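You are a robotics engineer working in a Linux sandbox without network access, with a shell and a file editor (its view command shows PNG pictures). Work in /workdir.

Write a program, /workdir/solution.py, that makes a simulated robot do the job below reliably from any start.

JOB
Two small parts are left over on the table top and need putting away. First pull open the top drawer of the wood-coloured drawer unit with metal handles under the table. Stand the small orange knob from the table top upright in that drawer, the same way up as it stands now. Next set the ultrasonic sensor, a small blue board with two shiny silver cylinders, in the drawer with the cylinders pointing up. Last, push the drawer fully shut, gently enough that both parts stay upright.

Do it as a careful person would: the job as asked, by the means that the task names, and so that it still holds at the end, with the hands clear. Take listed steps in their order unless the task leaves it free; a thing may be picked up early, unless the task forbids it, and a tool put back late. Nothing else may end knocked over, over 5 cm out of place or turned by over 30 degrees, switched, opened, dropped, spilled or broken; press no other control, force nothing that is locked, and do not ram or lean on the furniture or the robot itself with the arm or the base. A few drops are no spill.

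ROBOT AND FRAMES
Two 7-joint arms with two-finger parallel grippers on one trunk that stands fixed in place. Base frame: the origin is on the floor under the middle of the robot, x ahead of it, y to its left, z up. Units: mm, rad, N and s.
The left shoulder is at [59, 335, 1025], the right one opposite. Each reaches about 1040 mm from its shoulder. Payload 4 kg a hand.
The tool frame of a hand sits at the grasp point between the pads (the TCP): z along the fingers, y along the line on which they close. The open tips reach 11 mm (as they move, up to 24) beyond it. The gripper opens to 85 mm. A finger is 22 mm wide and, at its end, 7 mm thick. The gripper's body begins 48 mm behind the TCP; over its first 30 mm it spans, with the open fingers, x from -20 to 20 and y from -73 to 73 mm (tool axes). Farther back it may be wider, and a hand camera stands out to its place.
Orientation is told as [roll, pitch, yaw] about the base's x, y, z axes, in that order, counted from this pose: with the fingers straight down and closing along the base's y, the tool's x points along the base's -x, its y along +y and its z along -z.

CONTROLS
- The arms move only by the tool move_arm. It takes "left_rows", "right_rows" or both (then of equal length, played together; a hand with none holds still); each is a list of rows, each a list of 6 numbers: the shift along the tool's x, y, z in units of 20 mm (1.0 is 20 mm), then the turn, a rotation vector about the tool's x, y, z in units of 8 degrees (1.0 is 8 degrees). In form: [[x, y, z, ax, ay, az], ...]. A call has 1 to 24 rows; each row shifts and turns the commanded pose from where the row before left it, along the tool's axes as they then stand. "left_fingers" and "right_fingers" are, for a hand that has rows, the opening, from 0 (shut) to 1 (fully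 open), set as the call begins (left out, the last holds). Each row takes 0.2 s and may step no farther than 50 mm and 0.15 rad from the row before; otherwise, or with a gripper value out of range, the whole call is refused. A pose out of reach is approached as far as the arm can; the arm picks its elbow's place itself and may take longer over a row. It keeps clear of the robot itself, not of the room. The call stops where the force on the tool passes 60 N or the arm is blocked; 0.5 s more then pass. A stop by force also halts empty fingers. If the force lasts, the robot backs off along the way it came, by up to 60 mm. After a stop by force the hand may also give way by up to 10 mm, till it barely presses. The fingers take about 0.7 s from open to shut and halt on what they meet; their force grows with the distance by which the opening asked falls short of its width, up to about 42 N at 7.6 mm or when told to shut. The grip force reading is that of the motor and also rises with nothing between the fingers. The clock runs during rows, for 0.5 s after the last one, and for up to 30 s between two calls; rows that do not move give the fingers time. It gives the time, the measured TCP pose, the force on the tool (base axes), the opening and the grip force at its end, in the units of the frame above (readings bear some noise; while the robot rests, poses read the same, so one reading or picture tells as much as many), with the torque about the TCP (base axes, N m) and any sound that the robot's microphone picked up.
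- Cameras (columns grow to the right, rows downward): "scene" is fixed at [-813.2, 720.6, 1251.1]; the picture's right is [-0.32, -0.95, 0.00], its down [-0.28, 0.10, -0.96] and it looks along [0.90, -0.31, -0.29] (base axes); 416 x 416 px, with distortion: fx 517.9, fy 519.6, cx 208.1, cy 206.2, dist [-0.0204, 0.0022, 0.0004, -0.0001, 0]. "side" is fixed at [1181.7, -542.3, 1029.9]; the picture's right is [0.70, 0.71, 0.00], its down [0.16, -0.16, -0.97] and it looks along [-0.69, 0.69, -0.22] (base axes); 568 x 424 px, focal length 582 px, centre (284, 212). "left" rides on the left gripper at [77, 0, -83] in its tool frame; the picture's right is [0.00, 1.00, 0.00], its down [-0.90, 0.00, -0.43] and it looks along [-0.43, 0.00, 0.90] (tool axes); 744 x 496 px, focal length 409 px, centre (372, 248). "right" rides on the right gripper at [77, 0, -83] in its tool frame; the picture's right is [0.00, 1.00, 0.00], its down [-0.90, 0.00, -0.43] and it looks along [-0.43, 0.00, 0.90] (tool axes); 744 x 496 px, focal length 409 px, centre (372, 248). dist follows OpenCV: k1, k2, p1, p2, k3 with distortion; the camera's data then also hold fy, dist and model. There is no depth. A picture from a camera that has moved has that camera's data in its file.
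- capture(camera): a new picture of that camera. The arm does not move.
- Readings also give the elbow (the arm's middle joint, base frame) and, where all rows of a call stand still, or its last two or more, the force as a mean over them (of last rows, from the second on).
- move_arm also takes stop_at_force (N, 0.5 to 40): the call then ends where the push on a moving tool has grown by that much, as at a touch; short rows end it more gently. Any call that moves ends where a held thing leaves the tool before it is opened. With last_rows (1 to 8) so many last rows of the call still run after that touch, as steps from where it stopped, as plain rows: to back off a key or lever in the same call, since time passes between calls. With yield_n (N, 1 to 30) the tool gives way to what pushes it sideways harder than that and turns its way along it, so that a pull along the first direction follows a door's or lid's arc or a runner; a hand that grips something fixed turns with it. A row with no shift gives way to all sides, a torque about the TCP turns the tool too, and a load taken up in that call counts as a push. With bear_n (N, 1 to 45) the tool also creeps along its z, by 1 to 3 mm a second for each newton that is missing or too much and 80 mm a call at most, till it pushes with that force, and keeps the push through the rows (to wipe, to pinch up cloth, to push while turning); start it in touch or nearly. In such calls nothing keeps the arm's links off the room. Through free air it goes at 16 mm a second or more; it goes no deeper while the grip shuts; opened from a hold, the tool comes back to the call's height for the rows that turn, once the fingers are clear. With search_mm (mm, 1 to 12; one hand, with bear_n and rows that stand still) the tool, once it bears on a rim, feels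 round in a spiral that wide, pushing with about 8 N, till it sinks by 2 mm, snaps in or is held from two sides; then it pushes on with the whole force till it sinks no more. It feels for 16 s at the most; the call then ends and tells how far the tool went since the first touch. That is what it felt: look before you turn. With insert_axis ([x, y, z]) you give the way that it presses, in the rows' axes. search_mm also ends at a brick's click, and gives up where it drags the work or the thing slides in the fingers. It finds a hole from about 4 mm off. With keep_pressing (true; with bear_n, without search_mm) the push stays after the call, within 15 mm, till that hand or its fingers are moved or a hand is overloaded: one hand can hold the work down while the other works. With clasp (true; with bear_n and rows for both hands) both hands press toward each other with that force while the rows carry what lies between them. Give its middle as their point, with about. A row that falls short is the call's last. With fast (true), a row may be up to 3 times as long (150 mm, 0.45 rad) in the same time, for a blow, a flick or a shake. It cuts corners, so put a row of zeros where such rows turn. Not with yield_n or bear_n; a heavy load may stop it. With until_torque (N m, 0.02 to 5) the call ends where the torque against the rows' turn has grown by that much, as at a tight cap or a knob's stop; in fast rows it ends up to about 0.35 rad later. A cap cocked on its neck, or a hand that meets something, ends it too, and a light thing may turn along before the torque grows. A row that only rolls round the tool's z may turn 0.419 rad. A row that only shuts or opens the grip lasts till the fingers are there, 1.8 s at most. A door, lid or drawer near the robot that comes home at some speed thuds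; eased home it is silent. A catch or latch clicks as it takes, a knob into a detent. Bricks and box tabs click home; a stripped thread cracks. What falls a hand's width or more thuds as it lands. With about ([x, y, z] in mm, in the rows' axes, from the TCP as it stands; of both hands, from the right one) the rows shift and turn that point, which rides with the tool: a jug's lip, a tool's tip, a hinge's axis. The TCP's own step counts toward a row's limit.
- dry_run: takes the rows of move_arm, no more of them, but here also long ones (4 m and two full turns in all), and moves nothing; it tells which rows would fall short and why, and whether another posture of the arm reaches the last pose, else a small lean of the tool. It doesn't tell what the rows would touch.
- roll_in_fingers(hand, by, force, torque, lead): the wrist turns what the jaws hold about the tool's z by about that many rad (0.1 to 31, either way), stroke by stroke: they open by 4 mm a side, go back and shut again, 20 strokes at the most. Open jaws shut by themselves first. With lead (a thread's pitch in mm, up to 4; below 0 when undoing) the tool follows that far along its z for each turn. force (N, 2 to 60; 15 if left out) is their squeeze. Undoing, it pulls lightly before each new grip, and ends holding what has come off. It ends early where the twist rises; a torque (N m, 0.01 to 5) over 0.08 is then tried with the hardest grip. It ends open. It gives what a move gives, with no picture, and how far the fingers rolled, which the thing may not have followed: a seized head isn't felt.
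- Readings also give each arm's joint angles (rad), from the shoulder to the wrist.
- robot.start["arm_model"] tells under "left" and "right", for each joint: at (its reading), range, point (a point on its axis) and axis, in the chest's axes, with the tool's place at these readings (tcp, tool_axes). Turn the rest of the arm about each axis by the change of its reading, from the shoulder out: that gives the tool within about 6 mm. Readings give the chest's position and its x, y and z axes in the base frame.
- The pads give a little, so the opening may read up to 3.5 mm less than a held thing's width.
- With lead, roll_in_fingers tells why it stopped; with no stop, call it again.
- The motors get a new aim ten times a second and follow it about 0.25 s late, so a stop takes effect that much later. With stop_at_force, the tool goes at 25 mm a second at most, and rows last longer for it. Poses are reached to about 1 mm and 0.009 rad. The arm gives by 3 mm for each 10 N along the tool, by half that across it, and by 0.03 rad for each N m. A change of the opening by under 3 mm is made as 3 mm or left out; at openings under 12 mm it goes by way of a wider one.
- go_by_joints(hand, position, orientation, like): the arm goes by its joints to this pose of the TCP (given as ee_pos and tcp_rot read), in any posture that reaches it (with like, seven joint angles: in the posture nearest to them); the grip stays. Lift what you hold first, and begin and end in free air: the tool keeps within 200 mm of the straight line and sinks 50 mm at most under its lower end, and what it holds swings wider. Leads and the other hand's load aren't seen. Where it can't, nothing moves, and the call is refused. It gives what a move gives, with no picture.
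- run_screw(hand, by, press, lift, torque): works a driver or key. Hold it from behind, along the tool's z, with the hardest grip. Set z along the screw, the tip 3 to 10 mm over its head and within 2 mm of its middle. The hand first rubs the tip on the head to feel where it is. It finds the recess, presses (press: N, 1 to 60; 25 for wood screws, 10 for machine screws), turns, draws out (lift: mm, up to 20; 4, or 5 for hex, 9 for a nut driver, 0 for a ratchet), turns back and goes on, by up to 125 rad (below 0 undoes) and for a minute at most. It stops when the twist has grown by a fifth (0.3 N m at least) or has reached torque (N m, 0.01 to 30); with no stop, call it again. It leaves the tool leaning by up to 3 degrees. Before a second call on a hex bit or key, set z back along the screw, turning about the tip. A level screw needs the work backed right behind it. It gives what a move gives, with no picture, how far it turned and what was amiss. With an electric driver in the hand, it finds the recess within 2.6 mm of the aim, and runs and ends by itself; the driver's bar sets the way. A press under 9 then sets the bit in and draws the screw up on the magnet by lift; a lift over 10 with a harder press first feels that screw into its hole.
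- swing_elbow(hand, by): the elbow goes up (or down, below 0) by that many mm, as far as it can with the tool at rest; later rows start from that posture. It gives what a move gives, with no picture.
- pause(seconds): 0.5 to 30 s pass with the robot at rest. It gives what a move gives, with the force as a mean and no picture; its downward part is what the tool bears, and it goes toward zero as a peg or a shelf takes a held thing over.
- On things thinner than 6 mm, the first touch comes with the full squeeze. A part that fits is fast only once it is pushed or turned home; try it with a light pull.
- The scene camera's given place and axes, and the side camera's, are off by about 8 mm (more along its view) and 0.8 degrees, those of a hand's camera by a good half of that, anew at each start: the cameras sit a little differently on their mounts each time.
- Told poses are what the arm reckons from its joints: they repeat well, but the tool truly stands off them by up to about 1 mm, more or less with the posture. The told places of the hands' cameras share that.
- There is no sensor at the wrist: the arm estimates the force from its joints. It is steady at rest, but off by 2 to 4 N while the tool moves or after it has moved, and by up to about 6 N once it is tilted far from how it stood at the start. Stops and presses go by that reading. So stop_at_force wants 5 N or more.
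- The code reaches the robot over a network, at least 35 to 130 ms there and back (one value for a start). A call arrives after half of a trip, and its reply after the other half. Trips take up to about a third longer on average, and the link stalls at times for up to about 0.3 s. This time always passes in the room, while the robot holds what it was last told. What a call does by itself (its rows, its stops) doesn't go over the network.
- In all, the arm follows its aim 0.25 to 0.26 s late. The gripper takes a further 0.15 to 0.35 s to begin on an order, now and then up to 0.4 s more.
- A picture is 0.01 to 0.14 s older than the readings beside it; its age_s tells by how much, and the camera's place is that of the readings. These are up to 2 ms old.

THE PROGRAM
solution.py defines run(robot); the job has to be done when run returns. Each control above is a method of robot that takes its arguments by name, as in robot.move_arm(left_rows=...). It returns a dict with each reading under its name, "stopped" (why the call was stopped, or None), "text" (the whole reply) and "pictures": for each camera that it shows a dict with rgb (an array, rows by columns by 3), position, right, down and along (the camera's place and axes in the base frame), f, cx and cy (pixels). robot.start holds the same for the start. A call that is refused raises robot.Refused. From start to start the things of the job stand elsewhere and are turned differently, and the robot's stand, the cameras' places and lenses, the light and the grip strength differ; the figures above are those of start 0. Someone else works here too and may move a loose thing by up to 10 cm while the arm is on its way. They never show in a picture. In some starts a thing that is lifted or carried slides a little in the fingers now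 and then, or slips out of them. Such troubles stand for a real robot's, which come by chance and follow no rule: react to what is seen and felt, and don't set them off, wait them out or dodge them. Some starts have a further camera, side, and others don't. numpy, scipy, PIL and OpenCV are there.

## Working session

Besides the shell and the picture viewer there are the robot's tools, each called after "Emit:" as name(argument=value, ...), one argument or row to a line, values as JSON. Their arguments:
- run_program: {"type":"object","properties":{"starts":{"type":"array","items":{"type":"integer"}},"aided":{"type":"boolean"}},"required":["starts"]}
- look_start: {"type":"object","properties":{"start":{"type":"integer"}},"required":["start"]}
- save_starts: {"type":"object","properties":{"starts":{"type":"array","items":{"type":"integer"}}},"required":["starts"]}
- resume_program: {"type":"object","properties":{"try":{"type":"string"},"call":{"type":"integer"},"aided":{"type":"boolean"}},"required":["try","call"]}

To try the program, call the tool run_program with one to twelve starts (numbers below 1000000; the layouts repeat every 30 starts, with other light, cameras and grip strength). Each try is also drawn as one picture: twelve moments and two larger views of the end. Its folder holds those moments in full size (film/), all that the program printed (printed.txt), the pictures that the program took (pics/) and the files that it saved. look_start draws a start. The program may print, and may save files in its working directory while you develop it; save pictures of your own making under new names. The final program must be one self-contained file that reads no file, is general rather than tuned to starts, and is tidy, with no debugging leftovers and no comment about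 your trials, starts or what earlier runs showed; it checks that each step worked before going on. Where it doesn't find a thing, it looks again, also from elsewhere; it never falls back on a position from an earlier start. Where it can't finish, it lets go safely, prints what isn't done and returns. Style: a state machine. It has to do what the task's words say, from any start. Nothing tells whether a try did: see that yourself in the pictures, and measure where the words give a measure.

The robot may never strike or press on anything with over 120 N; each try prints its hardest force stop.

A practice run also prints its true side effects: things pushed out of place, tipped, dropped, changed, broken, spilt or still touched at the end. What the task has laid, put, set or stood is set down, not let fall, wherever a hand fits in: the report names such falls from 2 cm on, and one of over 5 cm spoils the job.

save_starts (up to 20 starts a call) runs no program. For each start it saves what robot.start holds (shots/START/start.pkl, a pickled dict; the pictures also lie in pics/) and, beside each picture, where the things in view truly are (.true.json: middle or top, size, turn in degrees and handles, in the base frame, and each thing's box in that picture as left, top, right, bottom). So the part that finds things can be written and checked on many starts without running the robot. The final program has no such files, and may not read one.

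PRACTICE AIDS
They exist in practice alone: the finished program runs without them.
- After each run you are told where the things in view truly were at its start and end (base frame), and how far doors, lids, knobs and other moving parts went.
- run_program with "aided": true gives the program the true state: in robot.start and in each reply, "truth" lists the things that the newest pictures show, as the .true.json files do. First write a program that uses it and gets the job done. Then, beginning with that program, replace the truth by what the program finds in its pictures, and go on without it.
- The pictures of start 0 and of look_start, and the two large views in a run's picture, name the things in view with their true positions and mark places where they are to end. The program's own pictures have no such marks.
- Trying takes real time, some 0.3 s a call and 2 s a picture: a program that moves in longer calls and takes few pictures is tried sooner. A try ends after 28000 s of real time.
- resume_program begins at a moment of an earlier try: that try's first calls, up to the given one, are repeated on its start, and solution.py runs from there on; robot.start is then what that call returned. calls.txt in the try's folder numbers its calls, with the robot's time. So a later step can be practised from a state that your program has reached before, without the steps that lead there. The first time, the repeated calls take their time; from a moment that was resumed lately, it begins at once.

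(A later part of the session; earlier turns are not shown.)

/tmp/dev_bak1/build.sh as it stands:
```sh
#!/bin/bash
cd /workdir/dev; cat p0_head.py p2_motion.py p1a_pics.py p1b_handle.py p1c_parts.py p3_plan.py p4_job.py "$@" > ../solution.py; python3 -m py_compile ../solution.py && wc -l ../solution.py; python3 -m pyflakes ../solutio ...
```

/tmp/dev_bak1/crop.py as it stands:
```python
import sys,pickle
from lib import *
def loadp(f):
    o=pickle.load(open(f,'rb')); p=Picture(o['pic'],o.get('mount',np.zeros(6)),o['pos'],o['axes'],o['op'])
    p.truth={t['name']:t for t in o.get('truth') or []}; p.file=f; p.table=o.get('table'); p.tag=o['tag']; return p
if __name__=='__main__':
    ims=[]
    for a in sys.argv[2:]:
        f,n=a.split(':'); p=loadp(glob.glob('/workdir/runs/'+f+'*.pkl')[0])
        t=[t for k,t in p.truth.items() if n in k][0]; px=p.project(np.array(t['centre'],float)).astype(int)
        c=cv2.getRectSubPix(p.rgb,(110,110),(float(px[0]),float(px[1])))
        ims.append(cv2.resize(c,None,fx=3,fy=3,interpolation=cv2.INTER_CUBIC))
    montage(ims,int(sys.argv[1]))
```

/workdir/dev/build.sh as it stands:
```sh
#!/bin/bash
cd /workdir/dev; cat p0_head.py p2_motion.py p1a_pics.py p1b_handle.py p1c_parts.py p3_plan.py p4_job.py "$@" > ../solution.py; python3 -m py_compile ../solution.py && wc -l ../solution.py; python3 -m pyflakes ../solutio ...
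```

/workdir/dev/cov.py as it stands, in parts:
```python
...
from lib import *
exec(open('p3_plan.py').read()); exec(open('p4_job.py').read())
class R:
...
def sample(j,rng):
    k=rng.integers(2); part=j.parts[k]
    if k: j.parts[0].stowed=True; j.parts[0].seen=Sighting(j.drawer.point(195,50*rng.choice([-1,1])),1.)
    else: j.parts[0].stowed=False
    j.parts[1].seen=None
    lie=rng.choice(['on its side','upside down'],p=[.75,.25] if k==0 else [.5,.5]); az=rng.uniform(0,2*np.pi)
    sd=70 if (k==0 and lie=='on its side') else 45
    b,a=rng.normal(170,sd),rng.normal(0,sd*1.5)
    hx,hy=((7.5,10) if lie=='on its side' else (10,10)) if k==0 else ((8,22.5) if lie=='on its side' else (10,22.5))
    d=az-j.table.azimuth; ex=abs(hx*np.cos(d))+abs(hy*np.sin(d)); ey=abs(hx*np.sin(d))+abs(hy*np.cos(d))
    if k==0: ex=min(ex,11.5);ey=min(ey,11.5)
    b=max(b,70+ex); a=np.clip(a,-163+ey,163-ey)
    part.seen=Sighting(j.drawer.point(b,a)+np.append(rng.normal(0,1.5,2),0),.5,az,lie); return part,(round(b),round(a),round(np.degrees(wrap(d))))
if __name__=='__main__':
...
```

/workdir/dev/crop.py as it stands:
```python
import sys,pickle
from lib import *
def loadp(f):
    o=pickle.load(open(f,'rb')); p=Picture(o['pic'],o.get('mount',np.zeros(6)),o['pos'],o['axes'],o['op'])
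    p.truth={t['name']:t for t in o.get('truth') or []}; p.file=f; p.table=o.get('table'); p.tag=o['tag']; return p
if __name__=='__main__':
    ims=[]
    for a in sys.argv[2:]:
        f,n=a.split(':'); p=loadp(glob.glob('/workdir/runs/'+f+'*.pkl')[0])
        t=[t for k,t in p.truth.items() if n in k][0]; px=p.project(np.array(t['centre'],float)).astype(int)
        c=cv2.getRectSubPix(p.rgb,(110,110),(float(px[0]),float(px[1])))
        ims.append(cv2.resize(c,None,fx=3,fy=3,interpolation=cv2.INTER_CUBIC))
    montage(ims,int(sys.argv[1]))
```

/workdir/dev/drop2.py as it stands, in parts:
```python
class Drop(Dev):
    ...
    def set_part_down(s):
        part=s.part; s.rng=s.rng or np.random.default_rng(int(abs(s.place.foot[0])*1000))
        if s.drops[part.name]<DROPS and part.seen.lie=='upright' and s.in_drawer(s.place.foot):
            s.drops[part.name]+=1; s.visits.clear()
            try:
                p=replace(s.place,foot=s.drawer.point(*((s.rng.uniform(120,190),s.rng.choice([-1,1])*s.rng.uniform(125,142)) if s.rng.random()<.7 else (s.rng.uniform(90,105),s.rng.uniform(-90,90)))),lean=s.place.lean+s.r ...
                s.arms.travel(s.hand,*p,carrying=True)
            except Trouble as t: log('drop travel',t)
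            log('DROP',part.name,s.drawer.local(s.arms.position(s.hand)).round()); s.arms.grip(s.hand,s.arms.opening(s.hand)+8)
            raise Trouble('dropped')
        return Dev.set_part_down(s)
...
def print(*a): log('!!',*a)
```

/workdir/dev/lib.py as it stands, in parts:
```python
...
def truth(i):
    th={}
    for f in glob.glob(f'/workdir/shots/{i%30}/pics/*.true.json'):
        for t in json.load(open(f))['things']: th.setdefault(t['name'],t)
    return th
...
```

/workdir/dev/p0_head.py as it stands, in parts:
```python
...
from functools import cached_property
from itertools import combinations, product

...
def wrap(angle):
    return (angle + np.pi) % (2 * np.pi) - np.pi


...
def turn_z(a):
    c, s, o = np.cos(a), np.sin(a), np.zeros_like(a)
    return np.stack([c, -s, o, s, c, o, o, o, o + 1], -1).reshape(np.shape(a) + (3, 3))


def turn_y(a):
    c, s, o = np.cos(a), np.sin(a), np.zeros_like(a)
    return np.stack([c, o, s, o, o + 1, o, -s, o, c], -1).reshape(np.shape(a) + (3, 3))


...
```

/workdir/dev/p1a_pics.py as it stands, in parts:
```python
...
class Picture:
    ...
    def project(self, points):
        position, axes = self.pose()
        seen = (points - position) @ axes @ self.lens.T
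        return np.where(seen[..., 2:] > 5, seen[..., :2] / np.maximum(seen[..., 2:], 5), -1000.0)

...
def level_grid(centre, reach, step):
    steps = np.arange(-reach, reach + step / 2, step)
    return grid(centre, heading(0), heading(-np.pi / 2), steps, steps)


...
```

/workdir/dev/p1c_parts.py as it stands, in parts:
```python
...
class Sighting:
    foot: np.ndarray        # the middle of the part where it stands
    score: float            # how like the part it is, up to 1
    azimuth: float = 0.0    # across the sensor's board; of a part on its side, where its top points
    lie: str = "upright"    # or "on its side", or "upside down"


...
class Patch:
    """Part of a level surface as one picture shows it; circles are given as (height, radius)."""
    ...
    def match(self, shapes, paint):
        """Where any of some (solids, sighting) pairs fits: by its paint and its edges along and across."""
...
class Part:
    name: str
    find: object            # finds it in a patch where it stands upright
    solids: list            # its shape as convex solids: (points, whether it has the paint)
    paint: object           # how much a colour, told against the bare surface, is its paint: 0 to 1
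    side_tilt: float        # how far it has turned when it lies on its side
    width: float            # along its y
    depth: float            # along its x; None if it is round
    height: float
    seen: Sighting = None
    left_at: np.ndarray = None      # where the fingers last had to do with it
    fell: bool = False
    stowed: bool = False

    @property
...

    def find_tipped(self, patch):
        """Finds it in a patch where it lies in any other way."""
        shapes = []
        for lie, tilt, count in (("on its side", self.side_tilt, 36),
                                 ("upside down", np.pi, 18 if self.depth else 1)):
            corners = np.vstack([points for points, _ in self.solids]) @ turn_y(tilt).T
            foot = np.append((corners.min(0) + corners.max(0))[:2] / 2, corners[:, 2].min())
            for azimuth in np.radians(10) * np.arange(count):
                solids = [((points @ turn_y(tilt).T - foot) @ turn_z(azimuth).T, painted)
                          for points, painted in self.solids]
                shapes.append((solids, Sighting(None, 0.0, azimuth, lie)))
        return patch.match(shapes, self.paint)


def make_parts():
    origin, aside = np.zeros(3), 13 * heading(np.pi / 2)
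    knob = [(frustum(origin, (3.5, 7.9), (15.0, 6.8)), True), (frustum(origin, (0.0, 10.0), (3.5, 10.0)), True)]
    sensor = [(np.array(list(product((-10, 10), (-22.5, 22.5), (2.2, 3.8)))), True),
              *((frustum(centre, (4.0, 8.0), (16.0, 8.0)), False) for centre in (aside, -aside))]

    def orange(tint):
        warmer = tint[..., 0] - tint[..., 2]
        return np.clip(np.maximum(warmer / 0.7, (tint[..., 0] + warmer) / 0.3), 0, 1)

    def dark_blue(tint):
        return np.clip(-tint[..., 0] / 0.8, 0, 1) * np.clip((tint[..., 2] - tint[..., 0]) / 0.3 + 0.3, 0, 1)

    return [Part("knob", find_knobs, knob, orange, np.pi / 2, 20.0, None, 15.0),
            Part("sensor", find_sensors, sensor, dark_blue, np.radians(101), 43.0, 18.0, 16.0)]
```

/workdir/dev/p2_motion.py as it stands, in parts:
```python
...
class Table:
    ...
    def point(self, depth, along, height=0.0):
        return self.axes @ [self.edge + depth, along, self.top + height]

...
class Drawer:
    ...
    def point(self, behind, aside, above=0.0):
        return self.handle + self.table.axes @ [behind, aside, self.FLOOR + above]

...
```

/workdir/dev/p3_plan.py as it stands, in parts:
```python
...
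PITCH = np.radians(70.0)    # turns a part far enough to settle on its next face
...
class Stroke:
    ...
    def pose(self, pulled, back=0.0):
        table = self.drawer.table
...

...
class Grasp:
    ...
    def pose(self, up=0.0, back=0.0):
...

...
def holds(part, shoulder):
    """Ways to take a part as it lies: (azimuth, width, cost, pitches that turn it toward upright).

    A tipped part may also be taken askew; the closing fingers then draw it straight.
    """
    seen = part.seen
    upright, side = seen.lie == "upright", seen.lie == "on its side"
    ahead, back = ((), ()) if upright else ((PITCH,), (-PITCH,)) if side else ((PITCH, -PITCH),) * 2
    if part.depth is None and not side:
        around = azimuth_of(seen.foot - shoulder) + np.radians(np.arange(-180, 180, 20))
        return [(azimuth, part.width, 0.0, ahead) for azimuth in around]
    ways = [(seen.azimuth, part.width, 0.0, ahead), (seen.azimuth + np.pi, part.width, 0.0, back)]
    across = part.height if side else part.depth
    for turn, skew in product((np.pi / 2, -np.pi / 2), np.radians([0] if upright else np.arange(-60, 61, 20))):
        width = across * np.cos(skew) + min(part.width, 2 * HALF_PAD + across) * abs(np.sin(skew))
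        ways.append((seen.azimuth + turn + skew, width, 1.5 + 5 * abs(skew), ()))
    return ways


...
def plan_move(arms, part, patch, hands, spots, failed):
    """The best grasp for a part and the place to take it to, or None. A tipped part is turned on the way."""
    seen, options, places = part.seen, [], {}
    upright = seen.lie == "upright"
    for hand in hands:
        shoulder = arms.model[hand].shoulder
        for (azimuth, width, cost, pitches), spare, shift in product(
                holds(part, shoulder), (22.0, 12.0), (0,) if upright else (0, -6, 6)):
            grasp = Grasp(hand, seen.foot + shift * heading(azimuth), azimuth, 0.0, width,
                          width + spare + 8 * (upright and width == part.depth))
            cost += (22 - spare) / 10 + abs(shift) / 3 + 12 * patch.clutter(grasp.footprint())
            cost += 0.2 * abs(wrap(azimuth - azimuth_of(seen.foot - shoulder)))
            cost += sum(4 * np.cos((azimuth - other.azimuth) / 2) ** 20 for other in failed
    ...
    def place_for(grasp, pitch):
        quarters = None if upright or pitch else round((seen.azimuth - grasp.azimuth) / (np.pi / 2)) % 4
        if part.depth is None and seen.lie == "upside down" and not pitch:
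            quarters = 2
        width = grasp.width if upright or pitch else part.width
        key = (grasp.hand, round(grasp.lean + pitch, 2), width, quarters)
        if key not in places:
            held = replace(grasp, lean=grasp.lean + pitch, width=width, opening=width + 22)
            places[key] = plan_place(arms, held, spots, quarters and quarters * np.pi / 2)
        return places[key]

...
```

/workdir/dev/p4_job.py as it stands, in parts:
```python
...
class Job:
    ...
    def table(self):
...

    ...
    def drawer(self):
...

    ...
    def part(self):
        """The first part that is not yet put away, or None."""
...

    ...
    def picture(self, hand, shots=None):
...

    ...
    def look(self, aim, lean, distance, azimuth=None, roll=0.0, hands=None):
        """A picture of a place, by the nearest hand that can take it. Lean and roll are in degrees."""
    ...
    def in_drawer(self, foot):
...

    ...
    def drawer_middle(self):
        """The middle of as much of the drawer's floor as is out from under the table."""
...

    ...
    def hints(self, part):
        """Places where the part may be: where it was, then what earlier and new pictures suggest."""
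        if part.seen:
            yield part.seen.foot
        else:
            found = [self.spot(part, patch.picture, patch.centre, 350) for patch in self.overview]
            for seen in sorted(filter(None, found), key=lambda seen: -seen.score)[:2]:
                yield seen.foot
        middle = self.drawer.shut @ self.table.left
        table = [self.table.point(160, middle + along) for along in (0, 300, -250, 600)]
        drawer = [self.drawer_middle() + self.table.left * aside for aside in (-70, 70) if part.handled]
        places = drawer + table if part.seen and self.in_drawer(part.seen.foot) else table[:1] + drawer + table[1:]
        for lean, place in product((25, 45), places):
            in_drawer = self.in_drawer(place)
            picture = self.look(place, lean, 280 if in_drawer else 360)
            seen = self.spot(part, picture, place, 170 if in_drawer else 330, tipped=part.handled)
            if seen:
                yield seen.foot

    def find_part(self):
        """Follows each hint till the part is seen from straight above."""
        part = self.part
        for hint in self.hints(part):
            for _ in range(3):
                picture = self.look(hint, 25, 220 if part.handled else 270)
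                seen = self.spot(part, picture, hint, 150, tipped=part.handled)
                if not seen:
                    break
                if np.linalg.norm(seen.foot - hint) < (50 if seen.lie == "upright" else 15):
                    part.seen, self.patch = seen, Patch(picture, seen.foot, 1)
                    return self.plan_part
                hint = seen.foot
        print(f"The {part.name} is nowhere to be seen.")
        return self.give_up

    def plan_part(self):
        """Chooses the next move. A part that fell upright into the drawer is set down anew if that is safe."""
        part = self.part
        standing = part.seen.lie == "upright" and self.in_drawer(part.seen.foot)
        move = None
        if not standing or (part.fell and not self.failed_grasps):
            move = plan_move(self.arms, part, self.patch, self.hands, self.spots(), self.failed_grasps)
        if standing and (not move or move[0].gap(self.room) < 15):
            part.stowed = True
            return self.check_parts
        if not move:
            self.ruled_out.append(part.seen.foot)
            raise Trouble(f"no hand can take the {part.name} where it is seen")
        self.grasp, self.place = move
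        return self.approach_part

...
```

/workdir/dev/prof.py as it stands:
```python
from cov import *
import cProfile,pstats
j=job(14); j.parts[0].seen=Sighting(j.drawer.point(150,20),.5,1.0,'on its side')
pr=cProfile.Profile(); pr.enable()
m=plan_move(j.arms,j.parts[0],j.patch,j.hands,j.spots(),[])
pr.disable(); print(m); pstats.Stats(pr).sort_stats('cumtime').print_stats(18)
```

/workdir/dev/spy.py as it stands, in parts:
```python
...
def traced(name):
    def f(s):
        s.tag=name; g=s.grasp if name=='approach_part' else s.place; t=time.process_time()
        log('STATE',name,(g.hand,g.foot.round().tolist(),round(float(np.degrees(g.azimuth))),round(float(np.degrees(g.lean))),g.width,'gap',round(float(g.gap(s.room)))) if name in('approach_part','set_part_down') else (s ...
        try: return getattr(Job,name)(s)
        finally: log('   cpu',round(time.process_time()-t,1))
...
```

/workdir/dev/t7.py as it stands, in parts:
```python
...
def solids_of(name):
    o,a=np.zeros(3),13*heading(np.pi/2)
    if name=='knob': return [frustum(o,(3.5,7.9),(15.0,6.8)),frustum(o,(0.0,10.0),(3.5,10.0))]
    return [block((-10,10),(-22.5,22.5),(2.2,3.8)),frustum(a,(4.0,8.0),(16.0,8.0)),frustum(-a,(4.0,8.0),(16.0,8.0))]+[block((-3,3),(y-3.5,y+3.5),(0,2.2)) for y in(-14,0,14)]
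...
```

View /workdir/view/a.jpg

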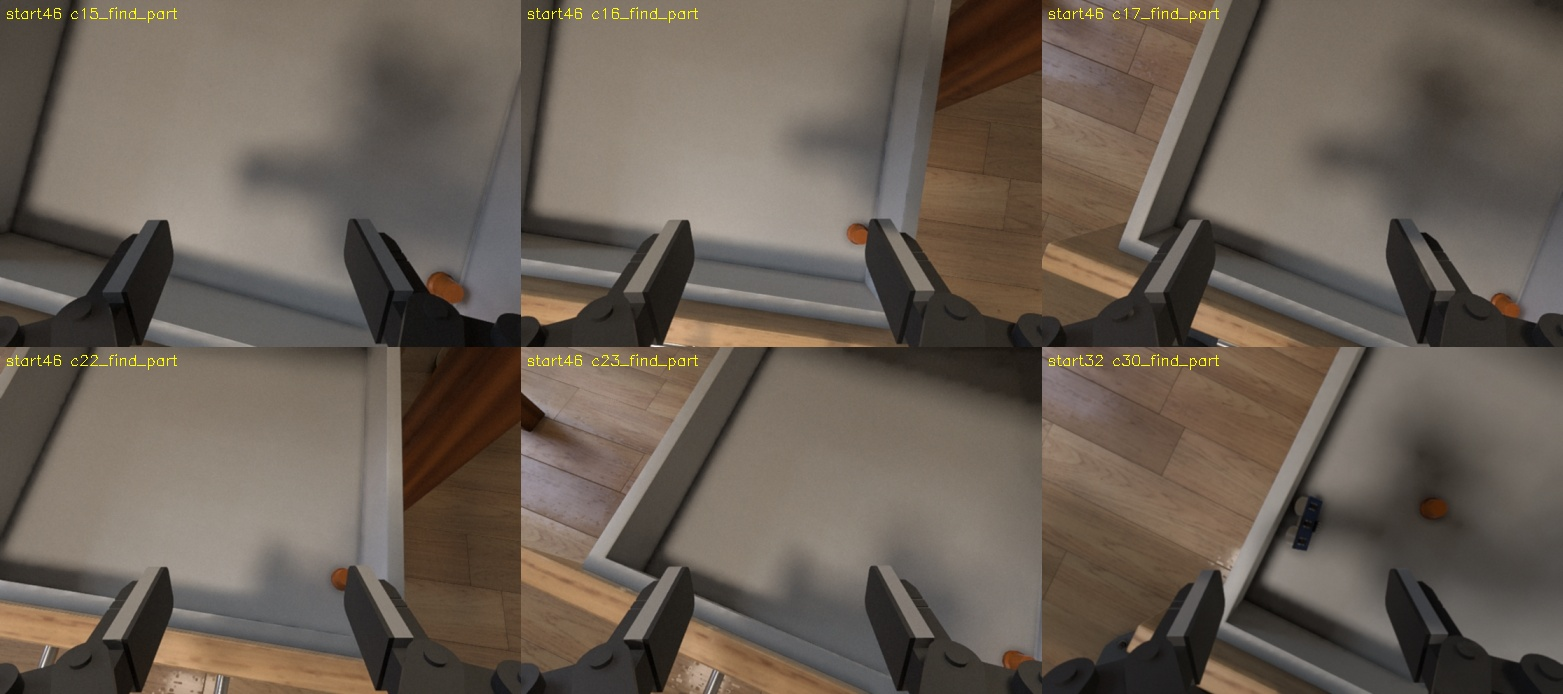

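```bash
cd /workdir/dev; python3 crop.py 5 016_start32/c29:sensor 016_start32/c30:sensor 016_start46/c37:sensor 016_start46/c38:sensor 016_start46/c39:sensor 016_start46/c33:sensor 016_start46/c32:sensor 016_start46/c29:sensor 016_start46/c30:sensor 015_start44/c35:sensor; python3 - <<'E'
from crop import *
for f in ['016_start32/c30','016_start46/c38','015_start44/c35','016_start46/c30']:
    p=loadp(glob.glob('/workdir/runs/'+f+'*.pkl')[0]); print(p.truth['ultrasonic sensor'])
E
grep -nE "spot|pic|GIVEUP|DROP" ../runs/016_start46/log.txt | sed -n '/DROP sensor/,/GIVEUP/p' | cut -c1-120 | head -24
```

```text
{'name': 'ultrasonic sensor', 'centre': [574.0, -75.0, 498.0], 'size': [28.0, 45.0, 16.0], 'yaw': -82.0, 'tilt': 125, 'foot_top_z': [482.0, 514.0]}
{'name': 'ultrasonic sensor', 'centre': [611.0, -110.0, 498.0], 'size': [28.0, 45.0, 16.0], 'yaw': -99.0, 'tilt': 125, 'foot_top_z': [482.0, 514.0]}
{'name': 'ultrasonic sensor', 'centre': [728.0, -98.0, 773.0], 'size': [28.0, 45.0, 16.0], 'yaw': -2.0, 'tilt': 101, 'foot_top_z': [758.0, 789.0]}
{'name': 'ultrasonic sensor', 'centre': [886.0, -209.0, 768.0], 'size': [28.0, 45.0, 16.0], 'yaw': 107.0, 'tilt': 0, 'foot_top_z': [760.0, 776.0]}
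209:DROP sensor [ 133. -135.  222.]
219:   pic 31
220:   spot sensor [ 631. -170.  489.] None
222:   pic 32
223:   spot sensor [ 631. -240.  489.] ([641.4, -321.2, 489.0], 0.33, 110, 'upside down')
225:   pic 33
226:   spot sensor [ 641. -321.  489.] ([640.4, -317.2, 489.0], 0.33, 110, 'upside down')
253:   pic 34
254:   spot sensor [ 631. -170.  489.] ([609.5, -108.2, 489.0], 0.34, 80, 'upside down')
256:   pic 35
257:   spot sensor [ 609. -108.  489.] None
259:   pic 36
260:   spot sensor [ 631. -240.  489.] ([608.4, -104.2, 489.0], 0.41, 80, 'upside down')
262:   pic 37
263:   spot sensor [ 608. -104.  489.] None
265:   pic 38
266:   spot sensor [ 632. -100.  489.] None
269:   pic 39
270:   spot sensor [ 880. -170.  760.] None
272:   pic 40
273:   spot sensor [881. 130. 760.] None
275:   pic 41
276:   spot sensor [ 880. -420.  760.] None
279:   pic 42
```

View /workdir/view/a.jpg

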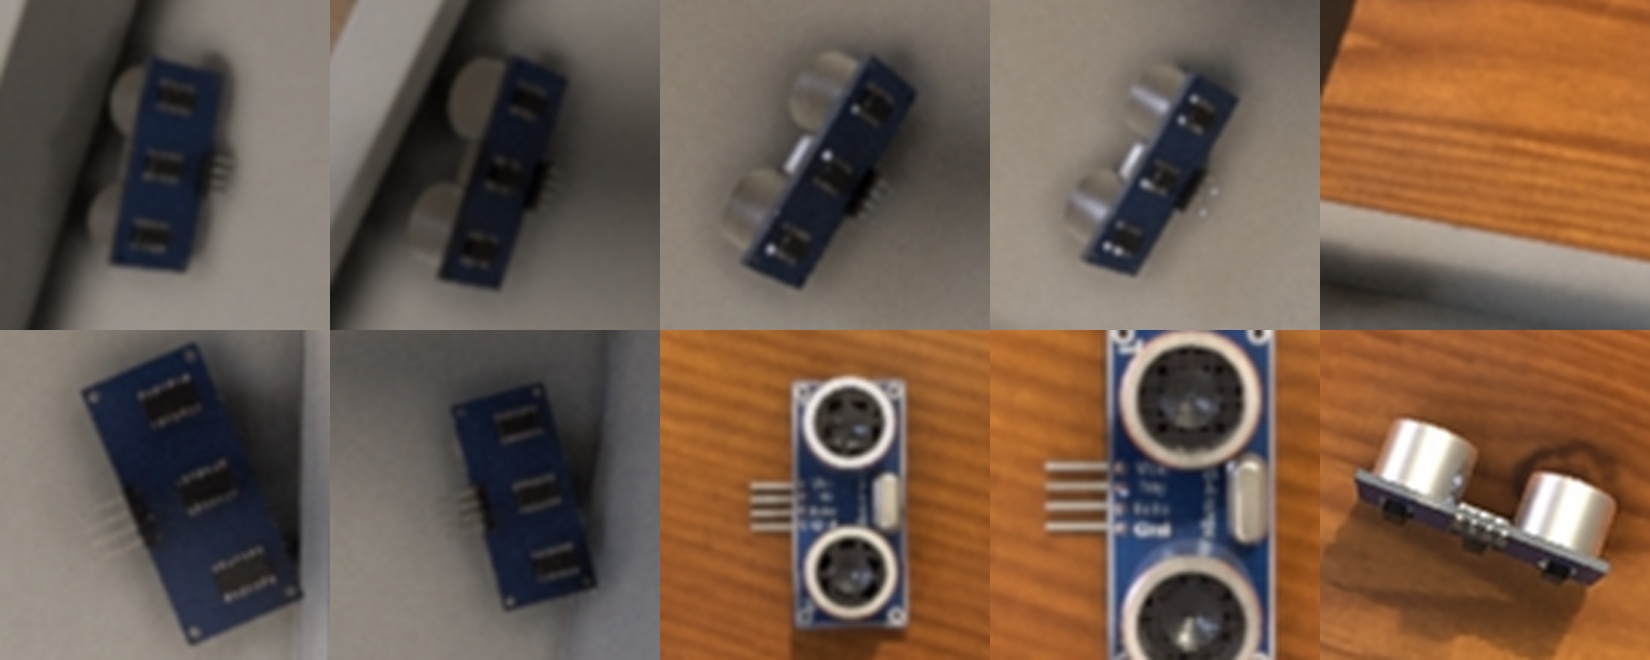

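```bash
cd /workdir/dev; python3 - <<'E'
def sub(f,a,b,n=1):
    s=open(f).read(); assert s.count(a)==n,(f,a,s.count(a)); open(f,'w').write(s.replace(a,b))
sub('p1c_parts.py','''    azimuth: float = 0.0    # across the sensor's board; of a part on its side, where its top points
    lie: str = "upright"    # or "on its side", or "upside down"
''','''    azimuth: float = 0.0    # across the sensor's board; of a tipped part, where its top has gone
    tilt: float = 0.0       # how far it is tipped

    @property
    def upright(self):
        return self.tilt == 0

    @property
    def on_side(self):
        return 0 < self.tilt < np.pi
''')
sub('p1c_parts.py','''    side_tilt: float        # how far it has turned when it lies on its side
''','''    side_tilts: list        # how far it is tipped when it lies on one of its sides
''')
s=open('p1c_parts.py').read()
a=s.index('    def find_tipped('); b=s.index('def make_parts')
s=s[:a]+'''    def extent(self, tilt):
        """The low and high corner of the box round the part when it is tipped toward its x."""
        corners = np.vstack([points for points, _ in self.solids]) @ turn_y(tilt).T
        return corners.min(0), corners.max(0)

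    def find_tipped(self, patch):
        """Finds it in a patch where it lies in any other way."""
        shapes = []
        for tilt, count in (*product(self.side_tilts, [36]), (np.pi, 18 if self.depth else 1)):
            low, high = self.extent(tilt)
            foot = np.append((low + high)[:2] / 2, low[2])
            for azimuth in np.radians(10) * np.arange(count):
                solids = [((points @ turn_y(tilt).T - foot) @ turn_z(azimuth).T, painted)
                          for points, painted in self.solids]
                shapes.append((solids, Sighting(None, 0.0, azimuth, tilt)))
        return patch.match(shapes, self.paint)


'''+s[b:]
s=s.replace('orange, np.pi / 2, 20.0','orange, np.radians([90]), 20.0').replace('np.radians(101), 43.0','np.radians([101, 125]), 43.0')
open('p1c_parts.py','w').write(s)
sub('p3_plan.py','''    upright, side = seen.lie == "upright", seen.lie == "on its side"
    ahead, back = ((), ()) if upright else ((PITCH,), (-PITCH,)) if side else ((PITCH, -PITCH),) * 2
    if part.depth is None and not side:''','''    ahead, back = ((), ()) if seen.upright else ((PITCH,), (-PITCH,)) if seen.on_side else ((PITCH, -PITCH),) * 2
    if part.depth is None and not seen.on_side:''')
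sub('p3_plan.py','''    across = part.height if side else part.depth
    for turn, skew in product((np.pi / 2, -np.pi / 2), np.radians([0] if upright else np.arange(-60, 61, 20))):''','''    across = part.depth if seen.upright else np.ptp(part.extent(seen.tilt), axis=0)[0]
    for turn, skew in product((np.pi / 2, -np.pi / 2), np.radians([0] if seen.upright else range(-60, 61, 20))):''')
sub('p3_plan.py','''    upright = seen.lie == "upright"
    for hand''','''    upright = seen.upright
    for hand''')
sub('p3_plan.py','''        if part.depth is None and seen.lie == "upside down" and not pitch:''','''        if quarters is not None and part.depth is None and not seen.on_side:''')
s=open('p4_job.py').read()
s=s.replace('.lie == "upright"','.upright')
open('p4_job.py','w').write(s)
sub('p4_job.py','''        drawer = [self.drawer_middle() + self.table.left * aside for aside in (-70, 70) if part.handled]
        places = drawer + table if part.seen and self.in_drawer(part.seen.foot) else table[:1] + drawer + table[1:]
''','''        drawer = [self.drawer.point(*at) for at in product((110, 220), (-90, 90)) if part.handled]
        places = drawer + table if part.seen and self.in_drawer(part.seen.foot) else table[:1] + drawer + table[1:]
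''')
for f in ['spy.py','drop.py','drop2.py','tip.py','cov.py','prof.py']:
    s=open(f).read()
    s=s.replace(".lie=='upright'",".upright").replace("r.lie)","'side' if r.on_side else 'upright' if r.upright else 'down',round(float(np.degrees(r.tilt))))").replace("part.seen.lie","round(float(np.degrees(part.seen.tilt)))")
    s=s.replace(",.5,az,lie)",",.5,az,np.pi if lie[0]=='u' else rng.choice(part.side_tilts))").replace("'on its side')\npr","np.pi/2)\npr").replace("g.width,'gap'","round(float(g.width)),'gap'")
    open(f,'w').write(s)
E
grep -n "\.lie" p*.py spy.py drop*.py; cat t9.py | head -40; cat t6.py | head -40
```

```text
from lib import *
cv2.setNumThreads(1)
def edge_field(image,faint):
    down, across = np.gradient(image, axis=(0, 1))
    return np.stack([(across ** 2 - down ** 2).sum(-1), 2 * (across * down).sum(-1)], -1) / ((across ** 2 + down ** 2).sum(-1, keepdims=True) + faint ** 2)
def orange(t):
    w=t[...,0]-t[...,2]; return np.clip(np.maximum(w/0.7,(t[...,0]+w)/0.3),0,1)
def blue(t): return np.clip(-t[...,0]/DK,0,1)*np.clip((t[...,2]-t[...,0])/BL+B0,0,1)
DK,BL,B0=.7,.2,.5
def run(which,faint=0.05,tf=0.2,pw=.5,fl=.15,eb=0,g={},split=True,win=9,show=False,nw=2):
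    globals().update(g)
    res=[]; paint=dict(knob=orange,sensor=blue)[which]
    for f in sorted(glob.glob('/tmp/case*.pkl')):
        if not NAMES[f]==which: continue
        c=pickle.load(open(f,'rb')); edges=(edge_field(c['logs'],faint)*c['seen'][...,None]).astype(np.float32); painted=(paint(c['logs']-c['bare'])*c['seen']).astype(np.float32); S=[]
        if eb: edges=cv2.GaussianBlur(edges,(0,0),eb)
        en=(edges**2).sum(-1); ok=c['ok']*(cv2.erode(c['seen'].astype(np.uint8),np.ones((15,15)))>0); e0,e1=edges[...,0].copy(),edges[...,1].copy()
        for sk,lie,az in c['sk'][::1 if c['tip'] else 3]:
            sk=sk.astype(np.float32); whole=sk[...,3].copy(); core=sk[...,4].copy() if which=='sensor' else whole; sk[...,:3]*=nw
            out=edge_field(cv2.GaussianBlur(sk,(0,0),0.5),tf).astype(np.float32); out=cv2.GaussianBlur(out,(0,0),eb) if eb else out; w=cv2.dilate(whole,cv2.getStructuringElement(cv2.MORPH_ELLIPSE,(win,win)))
            F=lambda a,k:cv2.filter2D(a,-1,k)
            def agree(m): return np.maximum(F(e0,out[...,0]*m)+F(e1,out[...,1]*m),0)
            if split:
                side=(out@[np.cos(2*az),-np.sin(2*az)]>0); a=2*np.sqrt(agree(side)*agree(~side))
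            else: a=agree(1)
            shape=a/np.sqrt((out**2).sum()*(np.maximum(F(en,w),0)+fl*w.sum()))
            colour=1-(core.sum()+F(painted,w-2*core))/whole.sum()
            sc=shape*np.maximum(colour,0)**pw*ok
            S.append((float(sc.max()),lie,az,c['feet'].reshape(-1,2)[sc.argmax()],np.unravel_index(sc.argmax(),sc.shape),whole))
        b=max(S,key=lambda s:s[0]); t=c['t']
        im=cv2.resize(cv2.getRectSubPix(np.exp(c['logs'])-8,(71,71),(float(b[4][1]),float(b[4][0]))),(213,213)); m=cv2.resize(b[5],(213,213))>.5; im[m&~cv2.erode(m.astype(np.uint8),np.ones((3,3))).astype(bool)]=(0,255,0); im=np.clip(im,0,255).astype(np.uint8); cv2.putText(im,f'{b[0]:.2f} '+c['file'][1:19],(2,12),0,.45,(255,255,0),1)
        if c['tip']:
            if b[0]==0 or not ok[60,60]: continue
            riv=max(s[0] for s in S if s[1]!=b[1] or (b[1]=='on its side' and abs(wrap(s[2]-b[2]))>0.8))
            good=np.linalg.norm(b[3]-t['centre'][:2])<9 and (b[1]=='upside down')==(t['tilt']>150) and (which=='knob' or abs(wrap((b[2]-np.radians(t['yaw']))*(1+(t['tilt']>150))))<0.35)
            res.append((True,c['z'],b[0],(b[0]-riv) if good else -1,c['file'],im))
        else: res.append((False,c['z'],b[0],0,c['file'],im))
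    if show: montage([r[-1] for r in sorted([r for r in res if r[0]],key=lambda r:r[3])[:6]+sorted([r for r in res if not r[0] and r[1]==490],key=lambda r:-r[2])[:6]],6,f'/workdir/view/{which}.jpg')
    for z in(760,490):
        tr=[r for r in res if r[0] and r[1]==z]; fa=sorted([r[2] for r in res if not r[0] and r[1]==z])[::-1]
from t5 import *
cv2.setNumThreads(1)
import lib; lib.TIPPED_LIKENESS=0.2; k_=int(sys.argv[1]); part=make_parts()[k_]; name=('spare knob','ultrasonic sensor')[k_]; out=[]; t0=time.time(); n=0
for p,z,T in allpics(sys.argv[2]):
    if p.tag.startswith(('cal','measure','near','approach','hover')): continue
    if '011_start10' in p.file and int(p.file.split('/c')[-1][:2])>26: continue
    if '011_start15' in p.file and int(p.file.split('/c')[-1][:2])>15: continue
    aim=p.on_level(np.array([[372.,230]]),z)[0]; P=Patch(p,aim,140); n+=1
    i=int(p.file.split('start')[-1].split('/')[0]); H,nn=true_handle(i); D=Drawer(true_table(i),H,340.)
    t=p.truth.get(name); o=[v for k,v in p.truth.items() if k!=name and k in('spare knob','ultrasonic sensor')]; hit=False
    for k in part.find_tipped(P):
        if not(D.covers(k.foot,4) if z<700 else T.depth(k.foot)>0): continue
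        e=np.linalg.norm(k.foot[:2]-t['centre'][:2]) if t else 999
        if e<35 and t.get('tilt',0)>30:
            if e<12: hit=True; good=(k.lie=='upside down')==(t['tilt']>150) and (part.name=='knob' or abs(wrap((k.azimuth-np.radians(t['yaw']))*(1+(t['tilt']>150))))<0.35); out.append((z,'tip',k.score if good else -k.score))
        elif e<35: out.append((z,'up',k.score))
        elif o and np.linalg.norm(k.foot[:2]-o[0]['centre'][:2])<35: out.append((z,'other',k.score))
        else: out.append((z,'false',k.score))
    if t and t.get('tilt',0)>30 and not hit and np.abs(np.array(t['centre'])-aim).max()<120: print('miss',p.file)
print(part.name,(time.time()-t0)/n)
for z in(760,490):
    for kind in('tip','up','other','false'):
        v=np.sort([o[2] for o in out if o[:2]==(z,kind)]).round(2); print('  ',z,kind,len(v),v[:8] if kind=='tip' else v[::-1][:6])
```

```bash
cd /workdir/dev; cat > t10.py <<'E'
from crop import *
cv2.setNumThreads(1)
k_=int(sys.argv[1]); part=make_parts()[k_]; name=('spare knob','ultrasonic sensor')[k_]
res=[]
for f in sorted(sum([glob.glob(f'/workdir/runs/{r}_start*/c*find_part.pkl') for r in sys.argv[2:]],[])):
    p=loadp(f); t=p.truth.get(name)
    if not t or t.get('tilt',0)<30: continue
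    c=np.array(t['centre'],float); z=p.table[0] if c[2]>700 else 489.; c[2]=z
    P=Patch(p,c,40); px=p.project(c)
    if not P.picture.sample(P.logs,level_grid(c,20,10))[1].all(): continue
    s=max(part.find_tipped(P),key=lambda s:s.score,default=None); up=part.find(P)
    d=np.linalg.norm(p.pose()[0]-c)
    res.append((t['tilt'],s and round(np.degrees(s.tilt)),s and round(s.score,2),s and round(np.linalg.norm(s.foot-c)),round(d),f[14:-14],len(up), s and round(np.degrees(wrap(s.azimuth-np.radians(t['yaw']))))))
for r in sorted(res,key=lambda r:r[0]):
    if r[1] is None or abs(r[0]-r[1])>5 or r[2]<.33 or r[0]==125 or r[6]: print(r)
print(len(res))
E
export OMP_NUM_THREADS=1; python3 t10.py 1 013 014 015 016 > /tmp/a.txt & python3 t10.py 0 013 014 015 016 >/tmp/b.txt; wait; cat /tmp/a.txt /tmp/b.txt; sed -n 226,250p ../runs/016_start46/log.txt | sed -E "s/ q \[[^]]*\]//" | cut -c1-140
```

```text
(101, 101, 0.31, 2, 227, '015_start42/c29', 0, -4)
(101, 101, 0.32, 1, 218, '015_start42/c30', 0, -4)
(101, 101, 0.32, 0, 219, '015_start42/c41', 0, 5)
(125, 125, 0.34, 4, 263, '016_start32/c26', 0, -178)
(125, None, None, None, 254, '016_start32/c27', 0, None)
(125, 125, 0.37, 4, 353, '016_start32/c28', 0, -178)
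(125, 180, 0.41, 2, 290, '016_start32/c29', 0, -178)
(125, None, None, None, 254, '016_start32/c30', 0, None)
(125, 125, 0.36, 4, 355, '016_start32/c35', 0, -178)
(125, 125, 0.42, 3, 295, '016_start32/c36', 0, -178)
(125, None, None, None, 254, '016_start32/c37', 0, None)
(125, 125, 0.37, 4, 222, '016_start46/c34', 0, 179)
(125, 125, 0.42, 3, 246, '016_start46/c35', 0, 179)
(125, 180, 0.42, 1, 303, '016_start46/c36', 0, 179)
(125, 125, 0.43, 3, 246, '016_start46/c37', 0, 179)
(125, 125, 0.45, 3, 274, '016_start46/c38', 0, 179)
(125, None, None, None, 633, '016_start46/c39', 0, None)
(125, 125, 0.41, 4, 303, '016_start46/c43', 0, 179)
(125, 125, 0.43, 3, 246, '016_start46/c44', 0, 179)
(125, 125, 0.43, 3, 265, '016_start46/c45', 0, 179)
(125, 125, 0.4, 3, 246, '016_start46/c46', 0, 179)
(180, None, None, None, 681, '015_start44/c37', 0, None)
43
(90, None, None, None, 645, '015_start49/c14', 0, None)
(90, None, None, None, 646, '015_start49/c15', 0, None)
(90, None, None, None, 743, '015_start49/c16', 0, None)
(90, None, None, None, 770, '015_start49/c17', 0, None)
(90, None, None, None, 727, '015_start49/c22', 0, None)
(90, None, None, None, 549, '015_start49/c24', 0, None)
(90, None, None, None, 555, '015_start49/c27', 0, None)
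(90, None, None, None, 578, '015_start49/c28', 0, None)
49
   spot sensor [ 641. -321.  489.] ([640.4, -317.2, 489.0], 0.33, 110, 'upside down')
   cpu 11.2
TRUE sensor [ 167. -143.  -17.] tilt 180 yaw 114.0 seen upside down 0.33 110 [ 0. -4.]
STATE plan_part 
   cpu 1.3
STATE approach_part ('right', [641.0, -311.0, 489.0], 260, 5, np.float64(43.64101615137754), 'gap', 6)
   131 go r 408.6 [643.1, -300.1, 625.1] F [-0.4, -0.9, -0.5] op 70.0 0.1 dq 0.05  
   132 mo r 410.3 [643.8, -299.7, 625.0] F [-0.8, -0.6, 0.2] op 65.9 0.1 dq   
   133 mo r 412.1 [641.0, -308.8, 541.8] F [-0.6, -0.4, 0.6] op 65.9 0.0 dq   
   cpu 0.0
STATE take_part 
   134 mo r 416.5 [643.5, -308.2, 510.9] F [1.1, -0.6, 3.3] op 56.4 0.3 dq  stopped in row 19 (right hand): the force on the tool changed by
   135 mo r 417.8 [639.7, -309.5, 516.2] F [-0.8, 0.5, 0.2] op 65.9 0.0 dq   
   136 mo r 419.7 [640.0, -309.4, 516.4] F [-1.5, 0.0, 2.3] op 48.0 31.9 dq   
   137 mo r 421.1 [641.0, -309.8, 554.5] F [-1.0, -0.2, -0.4] op 48.0 31.9 dq   
   cpu 0.0
STATE carry_part 
   138 go r 427.7 [615.6, -108.5, 548.4] F [-0.2, -0.4, -0.4] op 23.9 1.7 dq 0.05 stopped (right hand): the held thing left the tool; the co
   cpu 1.4
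!! carry_part: stopped (right hand): the held thing left the tool; the commanded pose is now the measured one
STATE recover 
   139 mo r 429.0 [615.5, -109.0, 548.2] F [-0.5, -0.2, -0.6] op 0.0 25.9 dq   
   140 mo r 430.6 [616.9, -117.1, 617.9] F [-0.9, -0.7, -0.2] op 0.0 25.7 dq   
   cpu 0.0
STATE find_part 
```

```bash
cd /workdir/dev; python3 - <<'E'
def sub(f,a,b,n=1):
    s=open(f).read(); assert s.count(a)==n,(f,a,s.count(a)); open(f,'w').write(s.replace(a,b))
sub('p4_job.py','''        """Follows each hint till the part is seen from straight above."""
        part = self.part
        for hint in self.hints(part):
            for _ in range(3):
                picture = self.look(hint, 25, 220 if part.handled else 270)''','''        """Follows each hint till the part is seen from close above, each time from another angle."""
        part = self.part
        for hint, lean in zip(self.hints(part), cycle((25, 40, 10))):
            for _ in range(3):
                picture = self.look(hint, lean, 220 if part.handled else 270)''')
sub('p0_head.py','import combinations, product','import combinations, cycle, product')
E
./build.sh spy.py; awk 'length>118{print FILENAME": "FNR": "length}' p*.py
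```

```text
1541 ../solution.py
```

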